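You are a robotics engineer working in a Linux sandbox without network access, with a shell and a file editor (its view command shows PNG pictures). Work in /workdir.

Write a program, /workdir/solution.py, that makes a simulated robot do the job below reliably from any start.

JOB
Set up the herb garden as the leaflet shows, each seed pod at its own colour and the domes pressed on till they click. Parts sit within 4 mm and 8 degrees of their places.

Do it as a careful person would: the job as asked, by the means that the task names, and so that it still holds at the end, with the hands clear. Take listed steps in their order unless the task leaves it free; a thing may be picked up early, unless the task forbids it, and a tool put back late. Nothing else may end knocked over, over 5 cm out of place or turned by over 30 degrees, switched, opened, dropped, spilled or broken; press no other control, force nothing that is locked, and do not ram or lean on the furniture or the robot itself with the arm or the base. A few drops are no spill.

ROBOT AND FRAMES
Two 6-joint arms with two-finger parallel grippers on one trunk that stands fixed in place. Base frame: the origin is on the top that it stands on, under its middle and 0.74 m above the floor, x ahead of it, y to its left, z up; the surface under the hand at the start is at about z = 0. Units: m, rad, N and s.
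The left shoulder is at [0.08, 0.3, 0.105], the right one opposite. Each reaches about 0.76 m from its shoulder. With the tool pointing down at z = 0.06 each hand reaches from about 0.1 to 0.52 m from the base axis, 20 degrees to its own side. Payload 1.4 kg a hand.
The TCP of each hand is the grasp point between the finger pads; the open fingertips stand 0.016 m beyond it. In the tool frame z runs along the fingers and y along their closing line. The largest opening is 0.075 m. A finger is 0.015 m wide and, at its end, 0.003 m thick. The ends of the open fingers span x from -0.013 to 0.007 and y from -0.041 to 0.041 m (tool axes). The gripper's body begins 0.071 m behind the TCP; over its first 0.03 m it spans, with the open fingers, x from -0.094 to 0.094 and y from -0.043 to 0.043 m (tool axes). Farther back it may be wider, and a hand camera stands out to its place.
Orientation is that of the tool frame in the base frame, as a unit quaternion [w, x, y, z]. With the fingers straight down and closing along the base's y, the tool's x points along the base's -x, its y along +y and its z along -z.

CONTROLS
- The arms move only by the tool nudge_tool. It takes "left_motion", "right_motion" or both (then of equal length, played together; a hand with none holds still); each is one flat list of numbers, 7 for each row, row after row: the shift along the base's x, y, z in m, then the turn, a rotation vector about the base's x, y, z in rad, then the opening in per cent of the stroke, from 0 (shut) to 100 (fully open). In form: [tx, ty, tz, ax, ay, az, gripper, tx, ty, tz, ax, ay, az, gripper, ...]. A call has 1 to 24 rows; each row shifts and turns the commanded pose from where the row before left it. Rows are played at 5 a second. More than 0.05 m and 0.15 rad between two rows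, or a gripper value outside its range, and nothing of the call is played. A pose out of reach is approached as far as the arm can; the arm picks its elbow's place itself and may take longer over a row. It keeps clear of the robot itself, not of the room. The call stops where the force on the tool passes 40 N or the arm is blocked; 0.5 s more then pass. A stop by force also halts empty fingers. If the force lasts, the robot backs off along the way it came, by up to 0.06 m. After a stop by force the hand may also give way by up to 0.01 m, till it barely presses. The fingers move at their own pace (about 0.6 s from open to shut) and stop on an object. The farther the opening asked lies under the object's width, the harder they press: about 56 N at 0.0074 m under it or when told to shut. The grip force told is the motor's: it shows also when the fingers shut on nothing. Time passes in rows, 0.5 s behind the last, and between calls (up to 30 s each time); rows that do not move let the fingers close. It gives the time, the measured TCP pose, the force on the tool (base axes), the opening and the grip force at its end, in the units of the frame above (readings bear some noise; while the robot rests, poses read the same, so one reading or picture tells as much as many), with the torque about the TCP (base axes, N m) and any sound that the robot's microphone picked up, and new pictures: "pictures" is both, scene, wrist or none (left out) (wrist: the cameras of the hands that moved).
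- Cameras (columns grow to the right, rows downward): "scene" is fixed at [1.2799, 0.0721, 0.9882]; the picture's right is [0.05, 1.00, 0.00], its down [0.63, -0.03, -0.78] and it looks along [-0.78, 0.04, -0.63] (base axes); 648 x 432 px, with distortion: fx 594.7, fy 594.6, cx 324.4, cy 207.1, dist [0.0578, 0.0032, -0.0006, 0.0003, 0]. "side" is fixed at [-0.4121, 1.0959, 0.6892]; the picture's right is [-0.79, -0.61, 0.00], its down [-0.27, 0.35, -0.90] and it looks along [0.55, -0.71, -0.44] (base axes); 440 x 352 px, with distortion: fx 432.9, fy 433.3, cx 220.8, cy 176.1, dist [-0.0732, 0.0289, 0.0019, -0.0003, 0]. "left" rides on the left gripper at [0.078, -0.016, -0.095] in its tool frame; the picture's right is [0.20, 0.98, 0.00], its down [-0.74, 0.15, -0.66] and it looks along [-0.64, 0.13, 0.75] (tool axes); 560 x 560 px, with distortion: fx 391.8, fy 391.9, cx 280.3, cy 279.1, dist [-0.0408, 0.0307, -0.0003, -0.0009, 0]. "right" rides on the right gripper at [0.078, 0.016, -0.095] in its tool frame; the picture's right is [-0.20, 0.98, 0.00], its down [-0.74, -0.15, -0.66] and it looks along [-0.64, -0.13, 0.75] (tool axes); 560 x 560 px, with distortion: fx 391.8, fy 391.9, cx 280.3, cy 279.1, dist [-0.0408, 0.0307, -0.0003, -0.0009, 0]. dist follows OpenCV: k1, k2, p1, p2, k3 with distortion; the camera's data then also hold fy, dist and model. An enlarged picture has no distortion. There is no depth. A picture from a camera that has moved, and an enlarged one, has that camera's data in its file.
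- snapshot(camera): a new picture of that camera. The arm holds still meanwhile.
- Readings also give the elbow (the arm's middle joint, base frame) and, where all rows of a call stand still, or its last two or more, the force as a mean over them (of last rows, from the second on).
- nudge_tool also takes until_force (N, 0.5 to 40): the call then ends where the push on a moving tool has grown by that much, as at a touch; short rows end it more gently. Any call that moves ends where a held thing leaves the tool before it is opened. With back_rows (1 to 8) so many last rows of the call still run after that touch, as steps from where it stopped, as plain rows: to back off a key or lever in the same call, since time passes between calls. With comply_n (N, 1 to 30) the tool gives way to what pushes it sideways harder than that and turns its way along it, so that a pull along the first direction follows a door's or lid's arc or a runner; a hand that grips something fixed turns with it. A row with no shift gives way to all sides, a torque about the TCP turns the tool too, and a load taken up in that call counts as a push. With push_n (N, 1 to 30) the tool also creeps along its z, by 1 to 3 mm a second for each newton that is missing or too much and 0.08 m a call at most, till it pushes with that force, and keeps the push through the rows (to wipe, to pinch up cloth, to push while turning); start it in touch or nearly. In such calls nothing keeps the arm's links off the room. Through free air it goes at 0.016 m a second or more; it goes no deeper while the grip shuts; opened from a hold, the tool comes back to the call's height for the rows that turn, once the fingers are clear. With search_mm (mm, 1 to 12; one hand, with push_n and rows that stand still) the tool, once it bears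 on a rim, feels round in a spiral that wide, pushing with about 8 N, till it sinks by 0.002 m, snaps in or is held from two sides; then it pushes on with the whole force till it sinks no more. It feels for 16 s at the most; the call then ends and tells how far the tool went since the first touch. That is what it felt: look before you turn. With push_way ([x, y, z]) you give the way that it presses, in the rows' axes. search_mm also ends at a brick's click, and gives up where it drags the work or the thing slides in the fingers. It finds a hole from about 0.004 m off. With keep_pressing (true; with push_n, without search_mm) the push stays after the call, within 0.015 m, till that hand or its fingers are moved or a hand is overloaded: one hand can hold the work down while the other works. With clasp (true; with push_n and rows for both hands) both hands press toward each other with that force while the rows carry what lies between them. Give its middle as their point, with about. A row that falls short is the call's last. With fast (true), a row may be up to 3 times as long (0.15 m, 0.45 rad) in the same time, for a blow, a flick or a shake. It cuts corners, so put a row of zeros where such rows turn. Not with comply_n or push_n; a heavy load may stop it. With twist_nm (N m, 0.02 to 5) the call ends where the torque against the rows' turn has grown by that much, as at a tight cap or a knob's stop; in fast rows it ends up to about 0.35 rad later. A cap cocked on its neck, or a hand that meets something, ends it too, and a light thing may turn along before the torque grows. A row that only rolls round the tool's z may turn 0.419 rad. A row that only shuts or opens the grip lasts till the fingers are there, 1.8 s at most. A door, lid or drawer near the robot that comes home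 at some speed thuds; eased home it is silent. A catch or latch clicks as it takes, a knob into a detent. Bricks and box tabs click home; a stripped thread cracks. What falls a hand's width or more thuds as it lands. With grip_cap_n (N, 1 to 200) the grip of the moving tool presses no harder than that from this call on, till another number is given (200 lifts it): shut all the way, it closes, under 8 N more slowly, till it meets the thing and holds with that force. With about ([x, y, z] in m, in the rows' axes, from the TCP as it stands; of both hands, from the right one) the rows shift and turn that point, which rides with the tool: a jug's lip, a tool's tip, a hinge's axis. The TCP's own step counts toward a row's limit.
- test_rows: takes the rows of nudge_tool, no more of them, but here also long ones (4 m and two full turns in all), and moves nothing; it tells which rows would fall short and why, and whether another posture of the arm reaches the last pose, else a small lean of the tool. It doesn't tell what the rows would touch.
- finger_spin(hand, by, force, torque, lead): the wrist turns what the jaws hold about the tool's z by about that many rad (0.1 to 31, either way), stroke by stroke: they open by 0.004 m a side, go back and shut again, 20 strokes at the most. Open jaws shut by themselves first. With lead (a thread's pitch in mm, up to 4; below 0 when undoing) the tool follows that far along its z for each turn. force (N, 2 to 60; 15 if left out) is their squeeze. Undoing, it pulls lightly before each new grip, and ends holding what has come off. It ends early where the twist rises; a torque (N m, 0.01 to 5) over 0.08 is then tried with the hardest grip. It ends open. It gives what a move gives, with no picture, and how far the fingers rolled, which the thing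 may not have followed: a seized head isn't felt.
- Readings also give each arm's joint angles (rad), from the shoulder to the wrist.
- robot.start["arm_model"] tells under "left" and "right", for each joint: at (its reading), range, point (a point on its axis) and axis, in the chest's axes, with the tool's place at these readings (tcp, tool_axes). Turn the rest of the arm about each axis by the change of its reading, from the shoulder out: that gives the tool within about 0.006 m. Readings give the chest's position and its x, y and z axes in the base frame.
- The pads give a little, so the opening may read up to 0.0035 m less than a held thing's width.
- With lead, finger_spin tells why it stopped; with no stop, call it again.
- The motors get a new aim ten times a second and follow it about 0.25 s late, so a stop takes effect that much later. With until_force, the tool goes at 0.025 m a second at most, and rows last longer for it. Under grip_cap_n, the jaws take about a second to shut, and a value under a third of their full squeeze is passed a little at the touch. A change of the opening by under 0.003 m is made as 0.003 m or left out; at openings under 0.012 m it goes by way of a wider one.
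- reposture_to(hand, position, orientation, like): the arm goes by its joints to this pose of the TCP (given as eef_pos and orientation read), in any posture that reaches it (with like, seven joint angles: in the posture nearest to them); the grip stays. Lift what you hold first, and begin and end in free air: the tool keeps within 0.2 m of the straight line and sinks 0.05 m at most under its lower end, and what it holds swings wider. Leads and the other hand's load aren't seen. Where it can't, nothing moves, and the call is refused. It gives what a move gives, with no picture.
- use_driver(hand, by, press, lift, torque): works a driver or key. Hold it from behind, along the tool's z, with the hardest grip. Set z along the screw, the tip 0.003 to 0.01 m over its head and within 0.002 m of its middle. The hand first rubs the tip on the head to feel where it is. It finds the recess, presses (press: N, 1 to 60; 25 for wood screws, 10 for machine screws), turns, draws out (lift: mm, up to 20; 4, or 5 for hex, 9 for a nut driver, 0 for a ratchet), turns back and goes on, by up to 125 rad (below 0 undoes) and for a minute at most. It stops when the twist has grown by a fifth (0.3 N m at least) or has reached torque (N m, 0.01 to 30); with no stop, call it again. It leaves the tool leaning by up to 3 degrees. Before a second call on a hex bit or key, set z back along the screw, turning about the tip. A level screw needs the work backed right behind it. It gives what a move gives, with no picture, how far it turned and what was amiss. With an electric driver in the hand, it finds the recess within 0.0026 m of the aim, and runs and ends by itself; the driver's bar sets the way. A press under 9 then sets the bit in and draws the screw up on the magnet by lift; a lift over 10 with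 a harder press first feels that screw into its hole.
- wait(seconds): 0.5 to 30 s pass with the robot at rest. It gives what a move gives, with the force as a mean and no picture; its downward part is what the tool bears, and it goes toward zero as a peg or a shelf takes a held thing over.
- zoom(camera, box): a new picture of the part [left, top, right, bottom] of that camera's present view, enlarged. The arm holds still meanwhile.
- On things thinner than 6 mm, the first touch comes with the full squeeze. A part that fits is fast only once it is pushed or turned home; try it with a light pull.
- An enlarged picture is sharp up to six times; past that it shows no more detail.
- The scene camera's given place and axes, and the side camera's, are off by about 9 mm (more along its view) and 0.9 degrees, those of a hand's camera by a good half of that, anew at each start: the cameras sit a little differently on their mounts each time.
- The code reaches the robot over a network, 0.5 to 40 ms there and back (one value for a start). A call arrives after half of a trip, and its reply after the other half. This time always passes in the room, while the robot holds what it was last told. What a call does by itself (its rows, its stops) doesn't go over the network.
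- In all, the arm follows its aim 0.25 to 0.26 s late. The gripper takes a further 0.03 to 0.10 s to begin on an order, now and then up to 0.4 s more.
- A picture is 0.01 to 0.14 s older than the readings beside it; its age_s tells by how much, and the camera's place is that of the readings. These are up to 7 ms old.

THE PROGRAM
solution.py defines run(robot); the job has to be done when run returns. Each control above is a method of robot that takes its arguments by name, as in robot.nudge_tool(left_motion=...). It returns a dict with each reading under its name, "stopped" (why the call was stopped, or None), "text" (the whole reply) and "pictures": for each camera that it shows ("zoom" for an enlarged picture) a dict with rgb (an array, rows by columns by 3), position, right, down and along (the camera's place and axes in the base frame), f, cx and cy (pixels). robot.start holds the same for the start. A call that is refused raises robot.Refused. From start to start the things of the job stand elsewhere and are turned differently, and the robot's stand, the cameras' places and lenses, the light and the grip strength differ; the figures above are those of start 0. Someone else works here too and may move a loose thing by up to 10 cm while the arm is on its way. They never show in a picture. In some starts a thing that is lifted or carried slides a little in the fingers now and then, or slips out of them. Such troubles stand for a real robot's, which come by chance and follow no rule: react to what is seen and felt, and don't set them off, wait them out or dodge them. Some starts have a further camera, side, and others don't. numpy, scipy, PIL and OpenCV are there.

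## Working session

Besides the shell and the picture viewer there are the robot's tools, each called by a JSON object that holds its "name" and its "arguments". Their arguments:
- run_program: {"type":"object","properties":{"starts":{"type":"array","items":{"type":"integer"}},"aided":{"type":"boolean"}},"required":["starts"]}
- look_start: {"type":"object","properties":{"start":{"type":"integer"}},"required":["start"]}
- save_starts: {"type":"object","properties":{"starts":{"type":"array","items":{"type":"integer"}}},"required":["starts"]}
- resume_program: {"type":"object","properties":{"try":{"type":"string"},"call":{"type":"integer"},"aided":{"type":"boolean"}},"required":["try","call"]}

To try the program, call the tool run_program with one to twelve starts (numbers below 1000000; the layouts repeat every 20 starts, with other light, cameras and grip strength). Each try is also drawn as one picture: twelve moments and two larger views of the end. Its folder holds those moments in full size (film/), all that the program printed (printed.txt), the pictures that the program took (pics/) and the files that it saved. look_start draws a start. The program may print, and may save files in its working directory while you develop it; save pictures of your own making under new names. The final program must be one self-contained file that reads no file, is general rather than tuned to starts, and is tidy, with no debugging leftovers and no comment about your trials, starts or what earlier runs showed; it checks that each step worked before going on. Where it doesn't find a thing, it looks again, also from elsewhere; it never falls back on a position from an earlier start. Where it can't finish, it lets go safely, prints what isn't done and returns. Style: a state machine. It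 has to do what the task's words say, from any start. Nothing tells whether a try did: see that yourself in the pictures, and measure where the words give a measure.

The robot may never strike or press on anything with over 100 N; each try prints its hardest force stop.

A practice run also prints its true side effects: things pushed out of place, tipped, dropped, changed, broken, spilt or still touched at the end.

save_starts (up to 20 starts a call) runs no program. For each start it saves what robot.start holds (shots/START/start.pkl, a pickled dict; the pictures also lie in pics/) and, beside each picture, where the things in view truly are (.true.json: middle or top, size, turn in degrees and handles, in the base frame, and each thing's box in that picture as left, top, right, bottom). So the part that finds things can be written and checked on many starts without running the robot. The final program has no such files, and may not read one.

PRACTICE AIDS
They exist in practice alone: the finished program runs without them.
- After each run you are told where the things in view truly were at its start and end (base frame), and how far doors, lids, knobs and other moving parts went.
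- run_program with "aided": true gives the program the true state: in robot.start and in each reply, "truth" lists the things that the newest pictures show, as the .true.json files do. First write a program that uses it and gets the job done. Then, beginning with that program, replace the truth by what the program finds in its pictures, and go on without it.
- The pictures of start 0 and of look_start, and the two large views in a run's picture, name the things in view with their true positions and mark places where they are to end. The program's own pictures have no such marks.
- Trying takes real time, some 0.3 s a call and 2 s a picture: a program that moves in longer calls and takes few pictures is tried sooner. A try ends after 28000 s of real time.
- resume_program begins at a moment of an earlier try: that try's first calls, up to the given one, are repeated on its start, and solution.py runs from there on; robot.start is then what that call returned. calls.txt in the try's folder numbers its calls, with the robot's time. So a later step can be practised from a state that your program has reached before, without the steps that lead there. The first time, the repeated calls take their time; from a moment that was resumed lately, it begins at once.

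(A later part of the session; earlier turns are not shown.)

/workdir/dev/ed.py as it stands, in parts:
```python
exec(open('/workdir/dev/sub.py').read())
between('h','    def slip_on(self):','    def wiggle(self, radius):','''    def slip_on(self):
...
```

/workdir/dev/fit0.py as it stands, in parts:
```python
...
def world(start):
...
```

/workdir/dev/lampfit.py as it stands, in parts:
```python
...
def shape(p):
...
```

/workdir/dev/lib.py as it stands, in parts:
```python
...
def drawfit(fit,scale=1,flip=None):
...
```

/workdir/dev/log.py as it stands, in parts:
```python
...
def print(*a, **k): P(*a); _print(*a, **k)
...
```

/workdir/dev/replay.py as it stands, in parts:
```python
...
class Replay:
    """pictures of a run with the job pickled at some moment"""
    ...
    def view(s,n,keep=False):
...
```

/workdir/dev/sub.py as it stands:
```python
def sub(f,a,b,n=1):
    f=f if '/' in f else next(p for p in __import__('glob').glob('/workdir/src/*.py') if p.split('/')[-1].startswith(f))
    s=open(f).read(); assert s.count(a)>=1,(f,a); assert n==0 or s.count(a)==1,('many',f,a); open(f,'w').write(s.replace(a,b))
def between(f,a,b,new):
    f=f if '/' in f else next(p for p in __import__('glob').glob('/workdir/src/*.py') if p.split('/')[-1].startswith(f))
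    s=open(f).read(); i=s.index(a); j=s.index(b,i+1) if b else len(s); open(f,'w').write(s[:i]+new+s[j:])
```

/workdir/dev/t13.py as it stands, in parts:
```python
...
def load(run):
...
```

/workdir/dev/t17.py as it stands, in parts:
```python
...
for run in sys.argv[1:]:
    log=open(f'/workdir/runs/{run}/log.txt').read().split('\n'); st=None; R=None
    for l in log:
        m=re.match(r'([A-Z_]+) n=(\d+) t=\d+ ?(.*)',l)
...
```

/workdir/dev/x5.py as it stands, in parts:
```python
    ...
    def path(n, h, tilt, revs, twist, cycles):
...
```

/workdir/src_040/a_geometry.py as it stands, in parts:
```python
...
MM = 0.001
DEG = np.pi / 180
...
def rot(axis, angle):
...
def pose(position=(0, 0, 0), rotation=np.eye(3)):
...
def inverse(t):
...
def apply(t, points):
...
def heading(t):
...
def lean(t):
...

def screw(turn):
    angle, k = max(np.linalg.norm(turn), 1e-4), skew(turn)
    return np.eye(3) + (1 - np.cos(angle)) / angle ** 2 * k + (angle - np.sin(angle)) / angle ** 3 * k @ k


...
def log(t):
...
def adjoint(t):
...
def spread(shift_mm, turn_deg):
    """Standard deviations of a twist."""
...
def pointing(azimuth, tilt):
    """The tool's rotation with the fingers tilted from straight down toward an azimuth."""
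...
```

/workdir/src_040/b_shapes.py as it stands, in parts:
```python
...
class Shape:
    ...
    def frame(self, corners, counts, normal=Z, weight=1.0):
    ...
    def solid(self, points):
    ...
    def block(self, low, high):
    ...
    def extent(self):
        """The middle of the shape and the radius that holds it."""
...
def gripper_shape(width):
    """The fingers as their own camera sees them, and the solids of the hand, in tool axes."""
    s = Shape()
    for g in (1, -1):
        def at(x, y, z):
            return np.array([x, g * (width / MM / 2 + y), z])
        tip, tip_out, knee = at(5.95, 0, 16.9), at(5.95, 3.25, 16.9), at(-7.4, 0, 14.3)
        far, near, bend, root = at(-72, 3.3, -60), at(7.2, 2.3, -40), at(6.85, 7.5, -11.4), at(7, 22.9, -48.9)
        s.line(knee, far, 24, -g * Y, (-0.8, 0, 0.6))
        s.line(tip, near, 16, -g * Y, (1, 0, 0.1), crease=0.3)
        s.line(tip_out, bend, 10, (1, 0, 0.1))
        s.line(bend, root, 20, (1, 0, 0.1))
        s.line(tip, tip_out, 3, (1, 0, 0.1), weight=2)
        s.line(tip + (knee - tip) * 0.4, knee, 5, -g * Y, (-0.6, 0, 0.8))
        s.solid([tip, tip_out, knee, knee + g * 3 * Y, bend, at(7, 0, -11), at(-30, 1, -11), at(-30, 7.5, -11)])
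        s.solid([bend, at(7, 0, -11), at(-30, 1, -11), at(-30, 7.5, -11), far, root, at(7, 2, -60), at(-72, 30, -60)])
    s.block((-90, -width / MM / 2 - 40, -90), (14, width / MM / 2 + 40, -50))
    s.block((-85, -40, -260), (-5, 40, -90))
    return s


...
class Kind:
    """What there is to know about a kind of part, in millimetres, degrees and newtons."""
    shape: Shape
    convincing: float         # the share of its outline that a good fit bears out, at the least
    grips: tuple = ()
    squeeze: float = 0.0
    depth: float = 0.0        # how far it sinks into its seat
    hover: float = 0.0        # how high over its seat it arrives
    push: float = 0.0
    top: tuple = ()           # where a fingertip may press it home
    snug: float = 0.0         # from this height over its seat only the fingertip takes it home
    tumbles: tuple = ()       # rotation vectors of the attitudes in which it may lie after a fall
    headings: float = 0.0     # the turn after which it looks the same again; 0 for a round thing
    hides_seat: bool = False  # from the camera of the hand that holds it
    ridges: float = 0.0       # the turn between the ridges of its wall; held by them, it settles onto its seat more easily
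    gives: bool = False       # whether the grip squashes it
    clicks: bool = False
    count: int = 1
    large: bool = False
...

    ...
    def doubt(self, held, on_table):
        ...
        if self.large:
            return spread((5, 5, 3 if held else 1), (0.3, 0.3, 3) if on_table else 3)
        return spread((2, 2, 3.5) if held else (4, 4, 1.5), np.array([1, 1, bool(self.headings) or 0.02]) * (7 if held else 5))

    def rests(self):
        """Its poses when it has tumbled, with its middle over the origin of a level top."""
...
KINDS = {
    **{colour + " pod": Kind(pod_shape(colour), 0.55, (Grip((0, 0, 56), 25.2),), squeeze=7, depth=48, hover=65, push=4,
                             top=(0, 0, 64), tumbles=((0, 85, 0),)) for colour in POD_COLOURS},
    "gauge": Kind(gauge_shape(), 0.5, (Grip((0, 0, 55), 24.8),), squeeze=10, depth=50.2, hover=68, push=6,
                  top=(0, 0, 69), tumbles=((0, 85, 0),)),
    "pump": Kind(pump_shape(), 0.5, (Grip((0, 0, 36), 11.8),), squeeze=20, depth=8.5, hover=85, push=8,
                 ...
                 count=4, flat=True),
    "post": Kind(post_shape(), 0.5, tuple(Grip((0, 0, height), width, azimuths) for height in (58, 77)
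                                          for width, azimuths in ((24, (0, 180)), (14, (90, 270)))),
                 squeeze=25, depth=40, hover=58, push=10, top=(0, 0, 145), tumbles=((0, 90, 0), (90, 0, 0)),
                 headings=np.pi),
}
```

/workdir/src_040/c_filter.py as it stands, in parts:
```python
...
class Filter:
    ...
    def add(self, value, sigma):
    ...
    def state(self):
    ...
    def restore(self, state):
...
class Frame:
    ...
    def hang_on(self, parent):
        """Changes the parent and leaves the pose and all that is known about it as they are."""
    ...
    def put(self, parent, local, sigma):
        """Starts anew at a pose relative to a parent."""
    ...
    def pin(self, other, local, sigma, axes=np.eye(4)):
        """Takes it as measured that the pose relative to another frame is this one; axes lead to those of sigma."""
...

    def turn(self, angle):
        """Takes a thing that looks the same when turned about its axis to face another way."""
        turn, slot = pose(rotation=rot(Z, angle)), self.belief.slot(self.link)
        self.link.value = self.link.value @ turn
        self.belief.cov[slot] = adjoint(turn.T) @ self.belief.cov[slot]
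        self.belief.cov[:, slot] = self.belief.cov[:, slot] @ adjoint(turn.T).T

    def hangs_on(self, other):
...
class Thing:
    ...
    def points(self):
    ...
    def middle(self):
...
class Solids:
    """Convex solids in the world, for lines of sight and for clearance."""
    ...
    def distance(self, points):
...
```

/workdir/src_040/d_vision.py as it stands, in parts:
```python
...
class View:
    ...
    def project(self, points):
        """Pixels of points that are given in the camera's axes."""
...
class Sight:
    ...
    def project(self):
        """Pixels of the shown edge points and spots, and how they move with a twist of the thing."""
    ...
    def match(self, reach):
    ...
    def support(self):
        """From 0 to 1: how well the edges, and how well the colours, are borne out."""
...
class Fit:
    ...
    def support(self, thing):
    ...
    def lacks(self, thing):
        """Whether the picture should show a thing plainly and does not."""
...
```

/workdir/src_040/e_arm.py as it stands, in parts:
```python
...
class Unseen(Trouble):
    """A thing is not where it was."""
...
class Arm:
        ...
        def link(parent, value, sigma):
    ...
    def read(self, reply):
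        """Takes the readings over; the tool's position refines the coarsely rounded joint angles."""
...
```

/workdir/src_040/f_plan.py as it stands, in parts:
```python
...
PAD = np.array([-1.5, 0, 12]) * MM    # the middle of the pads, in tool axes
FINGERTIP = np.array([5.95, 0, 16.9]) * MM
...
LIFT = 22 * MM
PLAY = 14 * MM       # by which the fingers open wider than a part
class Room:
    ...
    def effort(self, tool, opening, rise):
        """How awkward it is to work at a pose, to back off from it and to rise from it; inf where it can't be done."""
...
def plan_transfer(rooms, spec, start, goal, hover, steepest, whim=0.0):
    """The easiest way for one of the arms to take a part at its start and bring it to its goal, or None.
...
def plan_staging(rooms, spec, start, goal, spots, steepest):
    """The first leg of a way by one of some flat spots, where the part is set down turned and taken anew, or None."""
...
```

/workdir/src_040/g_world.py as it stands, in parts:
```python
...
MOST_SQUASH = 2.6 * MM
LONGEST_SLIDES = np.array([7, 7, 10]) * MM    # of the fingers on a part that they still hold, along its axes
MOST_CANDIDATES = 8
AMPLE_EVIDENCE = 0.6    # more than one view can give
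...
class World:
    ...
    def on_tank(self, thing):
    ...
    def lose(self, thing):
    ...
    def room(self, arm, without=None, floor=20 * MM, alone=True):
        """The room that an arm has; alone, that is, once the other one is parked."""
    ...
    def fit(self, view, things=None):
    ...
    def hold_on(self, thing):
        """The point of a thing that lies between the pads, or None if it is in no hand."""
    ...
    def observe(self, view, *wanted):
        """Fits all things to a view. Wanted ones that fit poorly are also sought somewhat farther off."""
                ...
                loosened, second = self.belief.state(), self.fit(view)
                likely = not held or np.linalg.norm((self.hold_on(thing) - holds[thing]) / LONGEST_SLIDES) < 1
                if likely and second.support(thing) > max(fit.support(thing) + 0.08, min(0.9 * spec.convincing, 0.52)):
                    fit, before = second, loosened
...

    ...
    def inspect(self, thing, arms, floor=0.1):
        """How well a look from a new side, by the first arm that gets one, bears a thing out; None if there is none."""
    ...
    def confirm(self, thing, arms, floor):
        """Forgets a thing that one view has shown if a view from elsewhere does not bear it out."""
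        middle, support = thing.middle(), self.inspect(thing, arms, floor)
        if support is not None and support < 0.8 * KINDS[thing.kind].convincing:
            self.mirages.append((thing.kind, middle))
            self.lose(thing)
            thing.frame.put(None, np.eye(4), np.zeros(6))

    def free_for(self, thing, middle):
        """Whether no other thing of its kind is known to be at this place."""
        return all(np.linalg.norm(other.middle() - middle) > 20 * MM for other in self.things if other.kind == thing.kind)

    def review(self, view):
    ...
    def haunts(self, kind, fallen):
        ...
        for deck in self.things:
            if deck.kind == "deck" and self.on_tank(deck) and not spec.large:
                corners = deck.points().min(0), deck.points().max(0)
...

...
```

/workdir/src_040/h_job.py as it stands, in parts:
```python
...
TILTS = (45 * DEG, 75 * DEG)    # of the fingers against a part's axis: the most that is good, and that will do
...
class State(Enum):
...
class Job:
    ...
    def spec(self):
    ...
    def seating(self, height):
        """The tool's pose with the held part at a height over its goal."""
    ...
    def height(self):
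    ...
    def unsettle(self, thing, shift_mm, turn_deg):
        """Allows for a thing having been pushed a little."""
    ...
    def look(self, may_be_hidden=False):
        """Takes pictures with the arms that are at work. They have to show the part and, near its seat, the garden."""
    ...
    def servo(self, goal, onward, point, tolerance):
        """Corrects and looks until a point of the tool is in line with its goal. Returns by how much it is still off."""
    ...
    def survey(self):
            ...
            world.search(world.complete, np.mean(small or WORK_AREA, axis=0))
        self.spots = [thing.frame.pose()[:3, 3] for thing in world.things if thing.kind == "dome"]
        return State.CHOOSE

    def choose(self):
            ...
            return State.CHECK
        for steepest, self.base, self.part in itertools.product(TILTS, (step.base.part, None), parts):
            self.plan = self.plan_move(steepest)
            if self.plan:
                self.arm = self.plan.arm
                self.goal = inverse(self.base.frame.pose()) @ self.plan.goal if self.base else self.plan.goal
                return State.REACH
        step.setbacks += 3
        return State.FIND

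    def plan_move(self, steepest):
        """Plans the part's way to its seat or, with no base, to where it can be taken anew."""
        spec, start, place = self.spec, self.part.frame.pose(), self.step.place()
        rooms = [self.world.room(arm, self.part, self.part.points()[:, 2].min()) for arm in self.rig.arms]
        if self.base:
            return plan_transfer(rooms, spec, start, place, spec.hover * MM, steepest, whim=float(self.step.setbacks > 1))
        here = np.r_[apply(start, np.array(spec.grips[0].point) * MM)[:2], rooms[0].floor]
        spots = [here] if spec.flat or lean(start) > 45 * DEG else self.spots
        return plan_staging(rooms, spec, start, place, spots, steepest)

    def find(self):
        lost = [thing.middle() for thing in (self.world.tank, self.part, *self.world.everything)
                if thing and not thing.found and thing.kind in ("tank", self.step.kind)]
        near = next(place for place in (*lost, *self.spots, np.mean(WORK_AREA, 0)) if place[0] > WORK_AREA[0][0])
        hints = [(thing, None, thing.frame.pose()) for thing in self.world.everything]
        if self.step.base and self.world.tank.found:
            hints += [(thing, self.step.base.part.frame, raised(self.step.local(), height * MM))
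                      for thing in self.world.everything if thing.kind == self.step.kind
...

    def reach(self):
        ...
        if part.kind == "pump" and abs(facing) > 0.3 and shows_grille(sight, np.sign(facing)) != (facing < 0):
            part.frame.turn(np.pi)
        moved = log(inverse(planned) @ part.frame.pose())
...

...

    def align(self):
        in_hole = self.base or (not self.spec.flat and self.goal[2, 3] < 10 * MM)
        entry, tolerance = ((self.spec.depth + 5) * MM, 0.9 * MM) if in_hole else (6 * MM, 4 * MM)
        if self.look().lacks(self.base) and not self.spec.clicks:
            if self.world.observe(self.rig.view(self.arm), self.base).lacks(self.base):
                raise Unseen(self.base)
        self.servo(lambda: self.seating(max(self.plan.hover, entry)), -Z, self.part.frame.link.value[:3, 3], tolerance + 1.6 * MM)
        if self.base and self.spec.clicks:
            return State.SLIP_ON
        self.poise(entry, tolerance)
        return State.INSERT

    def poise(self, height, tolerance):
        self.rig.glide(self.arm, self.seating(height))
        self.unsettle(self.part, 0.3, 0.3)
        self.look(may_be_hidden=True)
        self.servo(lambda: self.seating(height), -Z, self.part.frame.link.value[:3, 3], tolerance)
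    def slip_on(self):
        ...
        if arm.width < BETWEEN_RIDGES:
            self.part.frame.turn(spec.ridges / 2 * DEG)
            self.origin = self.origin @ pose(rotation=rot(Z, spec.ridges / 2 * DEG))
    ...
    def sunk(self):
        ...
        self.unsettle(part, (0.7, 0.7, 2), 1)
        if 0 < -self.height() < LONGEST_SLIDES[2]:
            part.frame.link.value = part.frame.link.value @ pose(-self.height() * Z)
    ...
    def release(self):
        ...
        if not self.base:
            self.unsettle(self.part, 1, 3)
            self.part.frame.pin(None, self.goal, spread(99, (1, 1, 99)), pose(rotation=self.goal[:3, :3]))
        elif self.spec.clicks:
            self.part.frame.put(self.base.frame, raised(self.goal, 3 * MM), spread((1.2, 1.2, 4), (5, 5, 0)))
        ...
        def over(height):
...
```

```bash
cd /workdir; sed -i 's/log=open/lines=open/; s/for l in log:/for l in lines:/' dev/t17.py; python dev/t17.py 040_start215 040_start200 040_start206 040_start210 2>&1 | cut -c1-150
```

```text
040_start215 618
   G 632 8(77|-0) 8(76|-5) 8(76|-10) 8(76|-15) 8(66|-20) 9(71|-24) 6(50|-29)
   G 634 9(63|-3) 6(52|-4) 10(74|-10) 6(58|-15) 13(83|-20) 10(79|-25) 11(75|-30)
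   A 638 16(77|-8) 15(68|-13) 13(91|-10) 11(83|-16) 8(59|-15) 25(89|-24) 13(67|-30)
   A 640 9(60|-0) 14(86|-5) 13(86|-10) 14(86|-15) 9(61|-19) 15(90|-25) 14(92|-30)
040_start215 706
040_start215 712
040_start200 599
   G 611 -0(0|0) 14(96|-5) 9(71|-10) 11(85|-15) 10(71|-20) 10(76|-25) 1(42|-26)
   G 613 20(87|-0) 11(91|-5) 14(86|-10) 13(86|-15) 11(81|-20) 5(48|-25) -0(39|-28)
   A 617 17(92|-0) 25(91|-5) 20(88|-8) 18(84|-12) 10(77|-20) 6(56|-22) 6(50|-26)
   A 619 21(96|-0) 22(92|-4) 12(93|-10) 13(86|-15) 10(75|-20) 6(52|-23) 1(41|-25)
040_start200 625
   G 636 12(89|-0) 17(92|-5) 13(94|-10) 11(85|-15) 11(90|-20) 5(55|-25) -1(38|-29)
   G 638 28(93|0) 31(94|-3) 19(85|-7) 17(79|-11) 6(53|-19) 2(44|-25) -1(38|-26)
   A 642 28(91|0) 18(75|-3) 20(83|-7) 18(77|-15) 22(80|-19) 10(57|-23) 5(48|-31)
   A 644 23(85|-0) 21(84|-4) 19(81|-7) 17(82|-17) 22(78|-21) 8(53|-23) -2(37|-30)
   A 646 17(78|0) 16(69|-2) 18(78|-8) 13(84|-15) -3(34|-19) 3(47|-25) -2(37|-25)
   A 649 18(82|0) 21(83|-5) 23(81|-8) 9(68|-14) 3(46|-19) -4(34|-23) -3(35|-27)
040_start206 669
   G 679 -0(0|0) 13(82|-5) 8(76|-10) 6(69|-15) 11(77|-20) -1(38|-25) -7(30|-29)
   G 681 23(84|-1) 25(85|-5) 11(87|-10) 9(86|-15) -4(34|-19) -0(39|-29) -3(34|-30)
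   A 685 25(84|-1) 22(95|-5) 22(96|-8) 4(51|-15) 12(85|-20) 5(52|-25) -5(32|-30)
   A 687 20(87|-1) 22(95|-5) 22(94|-7) 15(78|-12) 3(45|-18) -2(36|-25) 8(52|-29)
   A 689 23(93|-0) 29(98|-4) 13(98|-10) 13(91|-15) 3(46|-18) -2(37|-25) -3(35|-29)
040_start206 695
   G 706 14(85|0) 12(84|-5) 13(88|-10) 10(80|-15) 11(84|-20) -2(37|-25) -4(33|-29)
   G 708 21(88|1) 19(91|-2) 19(81|-6) 16(73|-12) 6(52|-21) 8(55|-21) -2(37|-27)
   A 712 26(87|-0) 21(89|-5) 19(85|-9) 14(73|-15) 15(73|-21) 9(56|-22) 1(42|-30)
   A 714 19(78|-0) 18(78|-7) 12(67|-12) 19(82|-16) -3(35|-24) -2(37|-24) -2(36|-28)
   A 716 16(74|-0) 13(87|-5) 9(77|-10) 13(86|-15) 11(81|-20) 9(78|-25) -2(36|-28)
040_start210 689
   G 698 9(73|0) 14(92|-5) 8(79|-10) 8(58|-15) -1(38|-19) 9(59|-25) -22(0|-30)
   G 700 23(93|-0) 11(84|-5) 13(84|-10) 10(83|-15) 12(62|-15) -4(34|-23) -2(37|-26)
   A 704 17(80|-1) 24(94|-4) 23(92|-7) 21(83|-11) 17(80|-16) 2(42|-25) -2(37|-32)
   A 706 15(91|-0) 13(94|-5) 13(91|-10) 16(93|-15) 1(41|-18) -0(39|-24) 7(51|-25)
   A 708 23(88|-0) 13(94|-5) 15(94|-10) 13(88|-15) 9(63|-20) 0(40|-23) 6(49|-25)
040_start210 714
   G 731 18(93|0) 15(91|-5) 15(94|-10) 16(97|-15) 13(80|-20) -0(39|-25) -2(37|-26)
   G 733 26(93|-0) 23(89|-3) 18(82|-6) 22(78|-12) 1(42|-20) -1(38|-24) -1(38|-27)
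   A 737 21(77|-1) 18(86|-5) 19(81|-7) 19(75|-12) 20(78|-16) 12(61|-24) -4(34|-25)
   A 739 16(72|-0) 14(82|-5) 13(83|-10) 20(78|-11) 11(69|-20) 0(40|-22) -4(33|-29)
   A 742 18(77|-0) 9(74|-5) 13(80|-10) 24(79|-11) 18(69|-20) -1(39|-27) -3(35|-29)
```

```bash
cd /workdir; grep -h -A1 "^plan" runs/0[34]*/log.txt | grep -B1 "REACH.*post" | grep plan | awk '{print $2,$3=="STAGE"?"S":"-", $0}' | sed -E 's/plan.*tilt ([0-9]+) az ([^ ]+) \(0, 0, ([0-9]+)\).*/\1 \3/' | sort | uniq -c
cat > dev/t18.py <<'E'
exec(open('/workdir/dev/replay.py').read())
ims=[]
for run,pk,n in (('040_start215','j0618_CHOOSE.pkl',632),('040_start200','j0625_CHOOSE.pkl',642),('040_start215','j0618_CHOOSE.pkl',622)):
    R=Replay(run,pk); v=R.view(n); arm=next(a for a in R.job.rig.arms if a.camera is v.camera)
    im=v.rgb.copy(); rel=inverse(arm.camera.link.value)
    for z,c in ((-50,(255,0,0)),(-56,(255,255,0)),(-60,(0,255,0)),(-64,(0,255,255)),(-68,(255,0,255))):
        p=v.project(apply(rel,np.array([(14,y,z) for y in range(-40,41,4)])*MM))
        for u in p: cv2.circle(im,tuple(u.round().astype(int)),1,c,-1)
    ims.append(im[::-1,::-1][:380])
cv2.imwrite('/workdir/pics/a.png',np.hstack(ims)[:,:,::-1])
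E
python dev/t18.py
```

```text
     10 left - 24 77
     14 left - 25 77
      1 left - 28 77
      2 left - 29 77
      1 left - 30 77
     27 right S 25 77
      1 right S 35 77
```

View /workdir/pics/a.png

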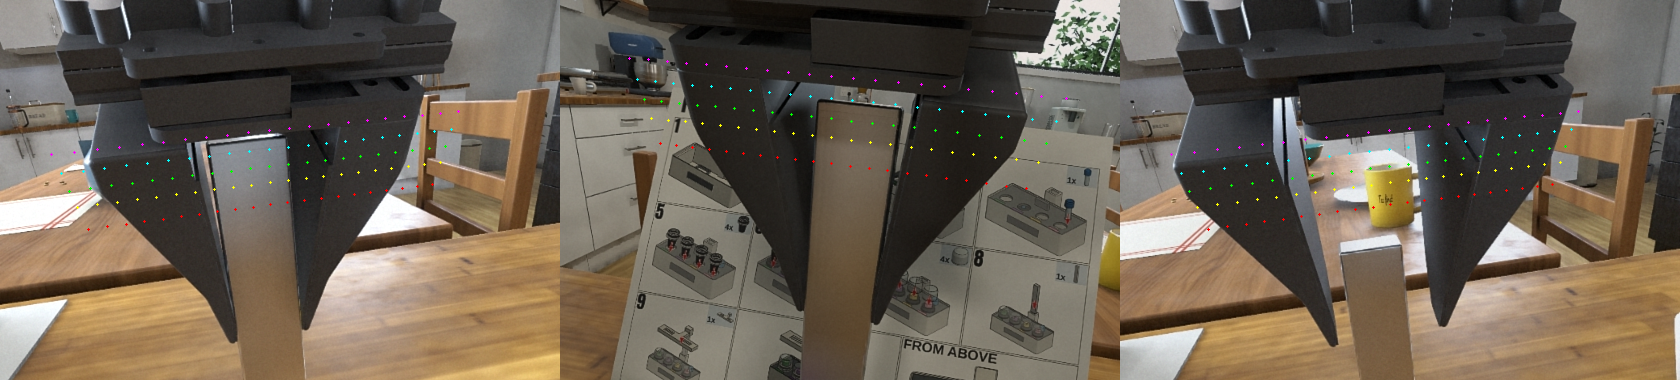

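```bash
cd /workdir; python - <<'E'
exec(open('/workdir/dev/sub.py').read())
sub('b','''        s.solid([bend, at(7, 0, -11), at(-30, 1, -11), at(-30, 7.5, -11), far, root, at(7, 2, -60), at(-72, 30, -60)])
    s.block((-90, -width / MM / 2 - 40, -90), (14, width / MM / 2 + 40, -50))
''','''        s.solid([bend, at(7, 0, -11), at(-30, 1, -11), at(-30, 7.5, -11), far, root, at(7, 2, -60), at(-72, 30, -60)])
        s.block(at(-90, 3, -64), at(14, 40, -50))
    s.block((-90, -width / MM / 2 - 40, -90), (14, width / MM / 2 + 40, -63))
''')
sub('b','for height in (58, 77)','for height in (58, 90)')
E
cat > dev/t19.py <<'E'
exec(open('/workdir/dev/replay.py').read())
import re
for d in sorted(glob.glob('/workdir/runs/0[34][4590]_*')):
    txt=open(d+'/log.txt').read(); out=[]
    for m in list(re.finditer(r'^plan (.*)\nREACH n=(\d+) t=\d+ post',txt,re.M))[:2]:
        try: job,_,n=pickle.load(open(f'{d}/j{int(m[2]):04d}_CHOOSE.pkl','rb'))
        except Exception as e: out.append('nopkl'); continue
        st=job.choose(); p=job.plan
        a=job.part.frame.pose()@p.tool
        out.append(f"{m[1].split('cost')[1].split()[0]} -> {job.arm.name} {'' if job.base else 'STAGE'} {p.cost:.1f} tilt {np.arccos(-a[2,2])/DEG:.0f} {p.grip.point[2]} w{p.grip.width}")
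    print(d[-12:],' | '.join(out),flush=True)
E
timeout 550 python dev/t19.py
```

```text
/030_start10 
/030_start15 
/030_start18 
s/030_start3 
s/030_start7 Traceback (most recent call last):
  File "/workdir/dev/t19.py", line 8, in <module>
    st=job.choose(); p=job.plan
  File "/workdir/src/h_job.py", line 201, in choose
    self.world.note_bounds()
    ~~~~~~~~~~~~~~~~~~~~~~^^
  File "/workdir/src/g_world.py", line 55, in note_bounds
    points = [point for thing in self.things if thing.frame.parent is None for point in thing.points()]
                                                                                        ~~~~~~~~~~~~^^
  File "/workdir/src/c_filter.py", line 140, in points
    return apply(self.frame.pose(), self.shape.points())
                                    ~~~~~~~~~~~~~~~~~^^
  File "/workdir/src/b_shapes.py", line 135, in points
    return self.outline(X + Y)[0]
           ~~~~~~~~~~~~^^^^^^^
  File "/workdir/src/b_shapes.py", line 114, in outline
    return (np.concatenate([points, np.stack([x + r * c, y + r * s, z + zero], -1)], -2) @ self.strain,
                                                                                           ^^^^^^^^^^^
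AttributeError: 'Shape' object has no attribute 'strain'
```

```bash
cd /workdir; sed -i "s/0\[34\]\[4590\]_\*/0[34][590]_start[12]??/" dev/t19.py; timeout 550 python dev/t19.py
```

```text
Traceback (most recent call last):
  File "/workdir/dev/t19.py", line 8, in <module>
    st=job.choose(); p=job.plan
  File "/workdir/src/h_job.py", line 201, in choose
    self.world.note_bounds()
    ~~~~~~~~~~~~~~~~~~~~~~^^
  File "/workdir/src/g_world.py", line 55, in note_bounds
    points = [point for thing in self.things if thing.frame.parent is None for point in thing.points()]
                                                                                        ~~~~~~~~~~~~^^
  File "/workdir/src/c_filter.py", line 140, in points
    return apply(self.frame.pose(), self.shape.points())
                                    ~~~~~~~~~~~~~~~~~^^
  File "/workdir/src/b_shapes.py", line 135, in points
    return self.outline(X + Y)[0]
           ~~~~~~~~~~~~^^^^^^^
  File "/workdir/src/b_shapes.py", line 114, in outline
    return (np.concatenate([points, np.stack([x + r * c, y + r * s, z + zero], -1)], -2) @ self.strain,
                                                                                           ^^^^^^^^^^^
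AttributeError: 'Shape' object has no attribute 'strain'
```

```bash
cd /workdir; sed -i "s/        st=job.choose(); p=job.plan/        for t in job.world.everything: t.shape=KINDS[t.kind].shape\n        st=job.choose(); p=job.plan/" dev/t19.py; timeout 550 python dev/t19.py
```

```text
035_start140 3.0 -> right STAGE 2.8 tilt 15 90 w24 | 3.6 -> left  3.9 tilt 30 90 w24
035_start143 
035_start147 
035_start149 2.7 -> right STAGE 2.3 tilt 15 90 w24 | 3.5 -> left  3.6 tilt 25 90 w24
035_start150 3.5 -> right STAGE 2.5 tilt 10 90 w24 | 3.2 -> left  3.4 tilt 25 90 w24
035_start155 3.5 -> right STAGE 2.6 tilt 10 90 w24 | 3.2 -> left  3.3 tilt 24 90 w24
039_start161 3.5 -> right STAGE 2.7 tilt 10 90 w24 | 3.2 -> left  3.3 tilt 25 90 w24
039_start163 3.1 -> right STAGE 2.8 tilt 10 90 w24 | 3.7 -> left  3.9 tilt 30 90 w24
039_start167 3.1 -> right STAGE 2.7 tilt 15 90 w24 | 3.7 -> left  4.1 tilt 30 90 w24
039_start169 3.2 -> right STAGE 2.8 tilt 15 90 w24 | 3.5 -> left  3.7 tilt 24 90 w24
039_start172 3.1 -> right STAGE 2.8 tilt 15 90 w24 | 3.5 -> left  3.7 tilt 30 90 w24
039_start178 3.1 -> right STAGE 2.7 tilt 15 90 w24 | 3.4 -> left  3.6 tilt 29 90 w24
040_start200 3.2 -> right STAGE 2.8 tilt 15 90 w24 | 3.4 -> left  3.5 tilt 24 90 w24
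040_start206 3.1 -> right STAGE 2.9 tilt 15 90 w24 | 3.6 -> left  3.9 tilt 29 90 w24
040_start210 3.1 -> right STAGE 2.6 tilt 10 90 w24 | 3.7 -> left  4.1 tilt 30 90 w24
040_start215 3.2 -> right STAGE 2.5 tilt 10 90 w24 | 4.3 -> left  4.3 tilt 30 90 w24
040_start217 3.1 -> right STAGE 2.6 tilt 15 90 w24 | 3.7 -> left  3.9 tilt 29 90 w24
040_start219 3.1 -> right STAGE 2.5 tilt 10 90 w24 | 3.7 -> left  3.8 tilt 30 90 w24
```

```bash
cd /workdir; python - <<'E'
exec(open('/workdir/dev/sub.py').read())
sub('b','''    squeeze: float = 0.0
''','''    squeeze: float = 0.0
    slide: float = 10.0       # how far it may slide down in the fingers and still be held
''')
sub('b','''            return spread((5, 5, 3 if held else 1), (0.3, 0.3, 3) if on_table else 3)
        return spread((2, 2, 3.5) if held else (4, 4, 1.5), np.array([1, 1, bool(self.headings) or 0.02]) * (7 if held else 5))
''','''            return spread((5, 5, 0.3 * self.slide if held else 1), (0.3, 0.3, 3) if on_table else 3)
        return spread((2, 2, 0.35 * self.slide) if held else (4, 4, 1.5),
                      np.array([1, 1, bool(self.headings) or 0.02]) * (7 if held else 5))
''')
sub('b','''                 squeeze=25, depth=40, hover=58, push=10, top=(0, 0, 145), tumbles=((0, 90, 0), (90, 0, 0)),
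                 headings=np.pi),''','''                 squeeze=25, slide=35, depth=40, hover=58, push=10, top=(0, 0, 145),
                 tumbles=((0, 90, 0), (90, 0, 0)), headings=np.pi),''')
sub('g','''LONGEST_SLIDES = np.array([7, 7, 10]) * MM    # of the fingers on a part that they still hold, along its axes
''','''MOST_SIDESLIP = 7 * MM    # of the fingers on a part that they still hold
''')
sub('g','''                likely = not held or np.linalg.norm((self.hold_on(thing) - holds[thing]) / LONGEST_SLIDES) < 1
''','''                limits = MOST_SIDESLIP, MOST_SIDESLIP, spec.slide * MM
                likely = not held or np.linalg.norm((self.hold_on(thing) - holds[thing]) / limits) < 1
''')
sub('h','0 < -self.height() < LONGEST_SLIDES[2]','0 < -self.height() < self.spec.slide * MM')
E
cat > dev/t17.py <<'E'
exec(open('/workdir/dev/replay.py').read())
import re
shift=float(sys.argv[1]); ims=[]
for run in sys.argv[2:]:
    lines=open(f'/workdir/runs/{run}/log.txt').read().split('\n'); st=None; R=None
    for l in lines:
        m=re.match(r'([A-Z_]+) n=(\d+) t=\d+ ?(.*)',l)
        if m:
            st,n,kind=m[1],int(m[2]),m[3].strip()
            if st=='REACH' and kind=='post' and os.path.exists(f'/workdir/runs/{run}/j{n:04d}_CHOOSE.pkl'):
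                R=Replay(run,f'j{n:04d}_CHOOSE.pkl'); j=R.job; j.choose(); w=j.world; print('\n'+run,n,end=': '); base=None
                if not any(a is j.arm for a in j.rig.arms): R=None
            elif st in('RELEASE','RECOVER','INSERT'): R=None
            elif R and st=='GRASP': j.part.frame.hang_on(j.arm.hand); j.unsettle(j.part,1.5,1.5)
            elif R and st=='ALIGN': j.unsettle(j.part,.8,1.5); j.part.frame.link.value=j.part.frame.link.value@pose(shift*MM*Z)
        m=re.match(r'@(\d+)',l)
        if m and R:
            v=R.view(int(m[1])); s0=w.belief.state(); f0=w.fit(v); a=f0.support(j.part); w.belief.restore(s0)
            f=w.observe(v,j.part)
            if st!='REACH': print(f'{st[0]} {a*100:.0f}>{f.support(j.part)*100:.0f} h{w.hold_on(j.part)[2]*1e3:.0f}',end=' | ',flush=True); ims.append(drawfit(f))
print()
pickle.dump(ims,open('/tmp/ims.pkl','wb'))
E
python dev/t17.py 0 040_start215 040_start200 040_start206 040_start210 2>&1 | cut -c1-200
```

```text
040_start215 618: G 77>80 h83 | G 64>67 h83 | A 60>60 h83 | A 62>64 h83 | 
040_start215 706: 
040_start215 712: 
040_start200 599: G 90>90 h84 | G 89>89 h84 | A 90>87 h84 | A 93>92 h85 | 
040_start200 625: G 91>96 h82 | G 93>93 h82 | A 91>91 h82 | A 87>87 h82 | A 84>73 h83 | A 81>81 h83 | 
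040_start206 669: G 78>75 h84 | G 80>79 h84 | A 92>93 h83 | A 87>87 h83 | A 89>89 h83 | 
040_start206 695: G 88>86 h83 | G 88>88 h82 | A 82>86 h82 | A 79>79 h82 | A 78>79 h82 | 
040_start210 689: G 83>86 h85 | G 90>87 h85 | A 90>88 h85 | A 77>78 h85 | A 85>88 h85 | 
040_start210 714: G 95>96 h86 | G 93>93 h86 | A 79>80 h85 | A 78>79 h85 | A 85>85 h85 | 
```

```bash
cd /workdir; python - <<'E'
exec(open('/workdir/dev/sub.py').read())
between('h','    def align(self):','    def poise(', '''    def align(self):
        """Lines the part up over its seat or hole. A flat top needs no such care and is met by touch."""
        in_hole = self.base or (not self.spec.flat and self.goal[2, 3] < 10 * MM)
        entry = (self.spec.depth + 5) * MM if in_hole else 0.0
        if self.look().lacks(self.base) and not self.spec.clicks:
            if self.world.observe(self.rig.view(self.arm), self.base).lacks(self.base):
                raise Unseen(self.base)
        self.servo(lambda: self.seating(max(self.plan.hover, entry)), -Z, self.part.frame.link.value[:3, 3],
                   2.5 * MM if in_hole else 5 * MM)
        if self.base and self.spec.clicks:
            return State.SLIP_ON
        if in_hole:
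            self.poise(entry, 0.9 * MM)
        return State.INSERT

''')
sub('h','''            self.unsettle(self.part, 1, 3)
            self.part.frame.pin(None, self.goal, spread(99, (1, 1, 99)), pose(rotation=self.goal[:3, :3]))
''','''            self.unsettle(self.part, 1 + abs(self.part.frame.pose() - self.goal)[2, 3] / MM, 3)
            self.part.frame.pin(None, self.goal, spread((99, 99, 3), (1, 1, 99)), pose(rotation=self.goal[:3, :3]))
''')
sub('g','''        middle, support = thing.middle(), self.inspect(thing, arms, floor)
        if support is not None and support < 0.8 * KINDS[thing.kind].convincing:
            self.mirages.append((thing.kind, middle))
            self.lose(thing)
            thing.frame.put(None, np.eye(4), np.zeros(6))
''','''        middle, support = thing.middle(), self.inspect(thing, arms, floor)
        if support is not None and support < 0.8 * KINDS[thing.kind].convincing:
            self.dismiss(thing, middle)

    def dismiss(self, thing, middle):
        """Takes a thing for a mirage, so that the next search passes its place over."""
        self.mirages.append((thing.kind, middle))
        self.lose(thing)
        thing.frame.put(None, np.eye(4), np.zeros(6))
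''')
sub('g','''self.on_tank(deck) and not spec.large:''','''self.on_tank(deck) and spec.shape.extent()[1] < 50 * MM:''')
sub('h','''        step.setbacks += 3
        return State.FIND

    def plan_move''','''        step.setbacks += 3
        self.world.dismiss(parts[0], parts[0].middle())
        return State.FIND

    def plan_move''')
E
cat > dev/t20.py <<'E'
exec(open('/workdir/dev/replay.py').read())
import itertools
for (x,y,z),tum,yaw in itertools.product(((.275,-.039,.016),(.40,-.15,.016),(.33,-.06,.016),(.47,.1,0),(.2,.2,0)),(0,1),(0,45,90,135)):
    job,_,n=pickle.load(open('/workdir/runs/040_start215/j0712_CHOOSE.pkl','rb'))
    for t in job.world.everything: t.shape=KINDS[t.kind].shape
    post=next(t for t in job.world.everything if t.kind=='post')
    post.frame.link.value=pose((x,y,z),rot(Z,yaw*DEG))@KINDS['post'].rests()[tum]
    if job.world.room(job.rig.arms[0],post).solids.distance(post.points()).min()<0: continue
    t0=time.time(); st=job.choose(); p=job.plan
    if p is None: print(x,y,tum,yaw,'none %.0fs'%(time.time()-t0),flush=True); continue
    a=job.part.frame.pose()@p.tool; b=p.goal@p.tool
    print(x,y,tum,yaw,f"{job.arm.name} {'' if job.base else 'STAGE'} {p.cost:.1f} tilt {np.arccos(-a[2,2])/DEG:.0f}>{np.arccos(-b[2,2])/DEG:.0f} {p.grip.point[2]} w{p.grip.width} %.0fs"%(time.time()-t0),flush=True)
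E
timeout 570 python dev/t20.py
```

```text
0.275 -0.039 0 0 none 1s
0.275 -0.039 0 45 none 1s
0.275 -0.039 0 90 none 1s
0.275 -0.039 0 135 none 1s
0.275 -0.039 1 0 none 1s
0.275 -0.039 1 45 none 1s
0.275 -0.039 1 90 right STAGE 7.7 tilt 15>15 58 w14 1s
0.275 -0.039 1 135 none 1s
0.4 -0.15 0 0 none 1s
0.4 -0.15 0 45 none 1s
0.4 -0.15 0 90 right  9.9 tilt 15>75 90 w24 0s
0.4 -0.15 0 135 right  9.2 tilt 20>70 90 w24 0s
0.4 -0.15 1 0 none 1s
0.4 -0.15 1 45 none 1s
0.4 -0.15 1 90 none 1s
0.4 -0.15 1 135 none 1s
0.33 -0.06 0 0 none 1s
0.33 -0.06 0 45 none 1s
0.33 -0.06 0 90 none 1s
0.33 -0.06 0 135 none 1s
0.33 -0.06 1 0 right STAGE 7.2 tilt 40>40 90 w14 1s
0.33 -0.06 1 45 none 1s
0.33 -0.06 1 90 none 1s
0.33 -0.06 1 135 left STAGE 9.9 tilt 15>15 90 w14 1s
0.47 0.1 0 0 none 1s
0.47 0.1 0 45 none 1s
0.47 0.1 0 90 left  9.0 tilt 40>50 90 w24 0s
0.47 0.1 0 135 none 1s
0.47 0.1 1 0 none 1s
0.47 0.1 1 45 none 1s
0.47 0.1 1 90 none 1s
0.47 0.1 1 135 none 1s
0.2 0.2 0 0 none 0s
0.2 0.2 0 45 none 1s
0.2 0.2 0 90 none 0s
0.2 0.2 0 135 none 0s
0.2 0.2 1 0 none 0s
0.2 0.2 1 90 none 0s
```

```bash
cd /workdir; python - <<'E'
exec(open('/workdir/dev/sub.py').read())
s=open('/workdir/src/f_plan.py').read().rstrip('\n')
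s+='''


def plan_standing(rooms, spec, start, goal, spots, steepest):
    """A way to stand a fallen part up on one of some flat spots, or None."""
    options = []
    for spot, turn in itertools.product(spots, np.arange(-180, 180, 30) * DEG if spec.headings else [0.0]):
        stage = pose(spot, rot(Z, heading(goal) + turn))
        if rooms[0].solids.distance(apply(stage, spec.shape.points())).min() > 8 * MM:
            plan = plan_transfer(rooms, spec, start, stage, LIFT, steepest)
            options += [(plan.cost + 0.5 * abs(np.sin(turn)), len(options), plan)] if plan else []
    return min(options)[2] if options else None


'''
open('/workdir/src/f_plan.py','w').write(s)
sub('c','''    def turn(self, angle):
        """Takes a thing that looks the same when turned about its axis to face another way."""
        turn, slot = pose(rotation=rot(Z, angle)), self.belief.slot(self.link)
        self.link.value = self.link.value @ turn
        self.belief.cov[slot] = adjoint(turn.T) @ self.belief.cov[slot]
        self.belief.cov[:, slot] = self.belief.cov[:, slot] @ adjoint(turn.T).T
''','''    def turn(self, axis, angle, centre=np.zeros(3)):
        """Takes a thing that looks the same when turned about an axis to face another way."""
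        turn, slot = pose(centre, rot(axis, angle)) @ pose(-centre), self.belief.slot(self.link)
        self.link.value = self.link.value @ turn
        self.belief.cov[slot] = adjoint(inverse(turn)) @ self.belief.cov[slot]
        self.belief.cov[:, slot] = self.belief.cov[:, slot] @ adjoint(inverse(turn)).T
''')
sub('h','part.frame.turn(np.pi)','part.frame.turn(Z, np.pi)')
sub('h','self.part.frame.turn(spec.ridges / 2 * DEG)','self.part.frame.turn(Z, spec.ridges / 2 * DEG)')
sub('b','''    gives: bool = False ''','''    two_ended: bool = False   # whether either end may be its lower one
    gives: bool = False ''')
sub('b','''tumbles=((0, 90, 0), (90, 0, 0)), headings=np.pi),
}''','''tumbles=((0, 90, 0), (90, 0, 0)), headings=np.pi, two_ended=True),
}''')
between('h','        for steepest, self.base, self.part in itertools.product','    def find(self):','''        for steepest, self.base, self.part in itertools.product(TILTS, (step.base.part, None), parts):
            self.plan = self.plan_move(steepest)
            if not self.plan and self.spec.two_ended and lying(self.part.frame.pose()):
                self.part.frame.turn(Y, np.pi, self.spec.shape.extent()[0])
                self.plan = self.plan_move(steepest)
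            if self.plan:
                self.arm = self.plan.arm
                self.goal = inverse(self.base.frame.pose()) @ self.plan.goal if self.base else self.plan.goal
                return State.REACH
        step.setbacks += 3
        self.world.dismiss(parts[0], parts[0].middle())
        return State.FIND

    def plan_move(self, steepest):
        """Plans the part's way to its seat or, with no base, to where it can be taken anew."""
        spec, start, place = self.spec, self.part.frame.pose(), self.step.place()
        rooms = [self.world.room(arm, self.part, self.part.points()[:, 2].min()) for arm in self.rig.arms]
        if self.base:
            return plan_transfer(rooms, spec, start, place, spec.hover * MM, steepest, whim=float(self.step.setbacks > 1))
        here = np.r_[apply(start, np.array(spec.grips[0].point) * MM)[:2], rooms[0].floor]
        plan = plan_staging(rooms, spec, start, place, [here] if spec.flat or lying(start) else self.spots, steepest)
        if not plan and lying(start):
            return plan_standing(rooms, spec, start, place, self.spots, steepest)
        return plan

''')
sub('a','''def screw(turn):''','''def lying(t):
    return lean(t) > 45 * DEG


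def screw(turn):''')
sub('h','''for thing in world.things if thing.kind == "dome"]''','''for thing in world.things if thing.kind in ("dome", "pump", "deck")]''')
E
sed -i "s/    post=next(t for/    job.spots+=[np.array([.463,-.06,.016]),np.array([.324,.385,.016])]\n    post=next(t for/; s/tilt {np.arccos(-a/{'UP' if lean(p.goal)<.3 else 'LY'} {(p.goal[:3,3]*1e3).round()} tilt {np.arccos(-a/" dev/t20.py; timeout 570 python dev/t20.py
```

```text
0.275 -0.039 0 0 right STAGE 7.6 UP [463. -60.  16.] tilt 25>65 90 w24 11s
0.275 -0.039 0 45 left STAGE 8.0 UP [463. -60.  16.] tilt 15>75 90 w24 7s
0.275 -0.039 0 90 none 10s
0.275 -0.039 0 135 right STAGE 7.5 UP [463. -60.  16.] tilt 20>70 90 w24 8s
0.275 -0.039 1 0 none 10s
0.275 -0.039 1 45 right STAGE 4.9 UP [463. -60.  16.] tilt 40>50 58 w14 13s
0.275 -0.039 1 90 left  8.3 UP [369. 156.  66.] tilt 35>55 58 w14 5s
0.275 -0.039 1 135 left STAGE 6.8 LY [341. -14.  28.] tilt 15>15 58 w14 4s
0.4 -0.15 0 0 none 13s
0.4 -0.15 0 45 none 13s
0.4 -0.15 0 90 right  10.3 UP [369. 156.  66.] tilt 15>75 90 w24 5s
0.4 -0.15 0 135 right  8.9 UP [369. 156.  66.] tilt 25>65 58 w24 4s
0.4 -0.15 1 0 right STAGE 7.0 UP [463. -60.  16.] tilt 15>75 90 w14 9s
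0.4 -0.15 1 45 right STAGE 4.9 UP [463. -60.  16.] tilt 40>50 90 w14 11s
0.4 -0.15 1 90 none 12s
0.4 -0.15 1 135 none 13s
0.33 -0.06 0 0 left STAGE 8.3 UP [463. -60.  16.] tilt 25>65 90 w24 9s
0.33 -0.06 0 45 none 11s
0.33 -0.06 0 90 right STAGE 7.8 UP [463. -60.  16.] tilt 30>60 90 w24 8s
0.33 -0.06 0 135 right STAGE 7.5 UP [463. -60.  16.] tilt 20>70 90 w24 9s
0.33 -0.06 1 0 right STAGE 7.2 LY [388. -46.  28.] tilt 40>40 90 w14 8s
0.33 -0.06 1 45 right STAGE 5.1 UP [463. -60.  16.] tilt 40>50 58 w14 12s
0.33 -0.06 1 90 left STAGE 7.3 LY [395. -31.  28.] tilt 25>25 90 w14 4s
0.33 -0.06 1 135 left STAGE 9.9 LY [376. -55.  28.] tilt 15>15 90 w14 8s
0.47 0.1 0 0 none 11s
0.47 0.1 0 45 left STAGE 8.1 UP [463. -60.  16.] tilt 15>75 58 w24 10s
0.47 0.1 0 90 left  8.6 UP [369. 156.  66.] tilt 35>55 90 w24 5s
0.47 0.1 0 135 none 12s
0.47 0.1 1 0 left  7.4 UP [369. 156.  66.] tilt 40>50 58 w14 5s
0.47 0.1 1 45 none 13s
0.47 0.1 1 90 none 11s
0.47 0.1 1 135 left STAGE 6.8 LY [465.  54.  12.] tilt 15>15 58 w14 5s
0.2 0.2 0 0 none 12s
0.2 0.2 0 45 none 12s
0.2 0.2 0 90 none 10s
0.2 0.2 0 135 none 14s
0.2 0.2 1 0 none 10s
0.2 0.2 1 90 none 12s
```

```bash
cd /workdir; python - <<'E'
exec(open('/workdir/dev/sub.py').read())
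between('f','def plan_standing(',None,'''def plan_standing(rooms, spec, start, here, spots, steepest):
    """The first leg of a way to stand a fallen part up on a flat spot, if need be after turning it where it lies, or None."""
    stands = [pose(spot, rot(Z, turn * DEG)) for spot in spots for turn in (range(0, 360, 30) if spec.headings else [0])]
    stands = [stand for stand in stands if rooms[0].solids.distance(apply(stand, spec.shape.points())).min() > 8 * MM]
    plans = [plan_transfer(rooms, spec, start, stand, LIFT, steepest) for stand in stands]
    if not any(plans):
        plans = [plan_staging(rooms, spec, start, stand, [here], steepest) for stand in stands[::3]]
    return min(filter(None, plans), key=lambda plan: plan.cost, default=None)


''')
sub('h','''        if not plan and lying(start):
            return plan_standing(rooms, spec, start, place, self.spots, steepest)
''','''        if not plan and lying(start) and steepest == TILTS[-1]:
            return plan_standing(rooms, spec, start, here, self.spots, steepest)
''')
E
sed -i "s/(0,45,90,135)):/(0,45,90,135)):\n    if (x,tum,yaw) not in ((.275,0,90),(.275,1,0),(.4,0,0),(.4,0,45),(.4,1,90),(.4,1,135),(.33,0,45),(.47,0,0),(.47,1,45),(.275,0,0)): continue/" dev/t20.py;  timeout 570 python dev/t20.py
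```

```text
0.275 -0.039 0 0 left STAGE 7.5 UP [ 231. -231.   15.] tilt 20>70 90 w24 7s
0.275 -0.039 0 90 none 28s
0.275 -0.039 1 0 none 28s
0.4 -0.15 0 0 none 41s
0.4 -0.15 0 45 none 43s
0.4 -0.15 1 90 none 42s
0.4 -0.15 1 135 none 41s
0.33 -0.06 0 45 none 36s
0.47 0.1 0 0 none 40s
0.47 0.1 1 45 none 44s
```

```bash
cd /workdir; cat > dev/t21.py <<'E'
exec(open('/workdir/dev/replay.py').read())
job,_,n=pickle.load(open('/workdir/runs/040_start215/j0712_CHOOSE.pkl','rb'))
for t in job.world.everything: t.shape=KINDS[t.kind].shape
post=next(t for t in job.world.everything if t.kind=='post'); spec=KINDS['post']; itself=Solids([(np.eye(4),spec.shape)])
for x,y,z in ((.4,-.15,.016),(.3,-.12,.016),(.275,-.039,.016)):
  for tum in (0,1):
    row=[]
    for yaw in range(0,360,30):
        start=pose((x,y,z),rot(Z,yaw*DEG))@spec.rests()[tum]; post.frame.link.value=start
        rooms=[job.world.room(a,post,post.points()[:,2].min()) for a in job.rig.arms]; ok={}
        for tilt,grip,room in itertools.product(np.arange(40,91,5)*DEG,spec.grips,rooms):
            opening=grip.width*MM+PLAY
            middle=np.array(grip.point)*MM+Z*((FINGERTIP-PAD)@(np.sin(tilt),0,np.cos(tilt)))
            for az in grip.azimuths:
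                tool=pose(middle,pointing(az*DEG,tilt))@pose(-PAD)
                if room.effort(start@tool,opening,LIFT)<np.inf: ok.setdefault(room.arm.name[0],set()).add(round(tilt/DEG))
        row.append('%d:'%round(np.arctan2(start[1,2],start[0,2])/DEG)+','.join(f'{k}{min(v)}-{max(v)}' for k,v in ok.items()))
    print(x,y,tum,' '.join(row))
E
python dev/t21.py
```

```text
0.4 -0.15 0 0:r85-90 30:r85-90 60:r80-90 90:r70-90 120:r50-90 150:r50-80 180: -150: -120: -90:r50-90 -60:r50-90 -30:r75-90
0.4 -0.15 1 -90:r50-90 -60:r50-90 -30:r80-90 0:r85-90 30:r85-90 60:r80-90 90:r70-90 120:r50-90 150:r50-80 180: -150: -120:
0.3 -0.12 0 0:r70-90 30:r75-90 60:l65-90,r75-90 90:r65-90 120:r65-90 150:r50-90 180:l50-90 -150: -120: -90:r50-90 -60:r50-90 -30:r55-90
0.3 -0.12 1 -90:r50-90 -60:r50-90 -30:r60-90 0:r70-90 30:r75-90 60:l60-90,r75-90 90:r65-90 120:r60-90 150:r50-90 180:l50-90 -150: -120:
0.275 -0.039 0 0:r80-90,l85-90 30: 60: 90: 120: 150:r90-90 180:l65-90,r65-75 -150:l50-90 -120:l80-90 -90:l85-90 -60:r50-90,l90-90 -30:r50-90,l85-90
0.275 -0.039 1 -90:l85-90 -60:r50-90,l90-90 -30:r50-90,l85-90 0:r75-90,l80-90 30:l85-90,r85-90 60: 90: 120: 150:r70-90 180:r50-75,l55-90 -150:l50-90 -120:l80-90
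```

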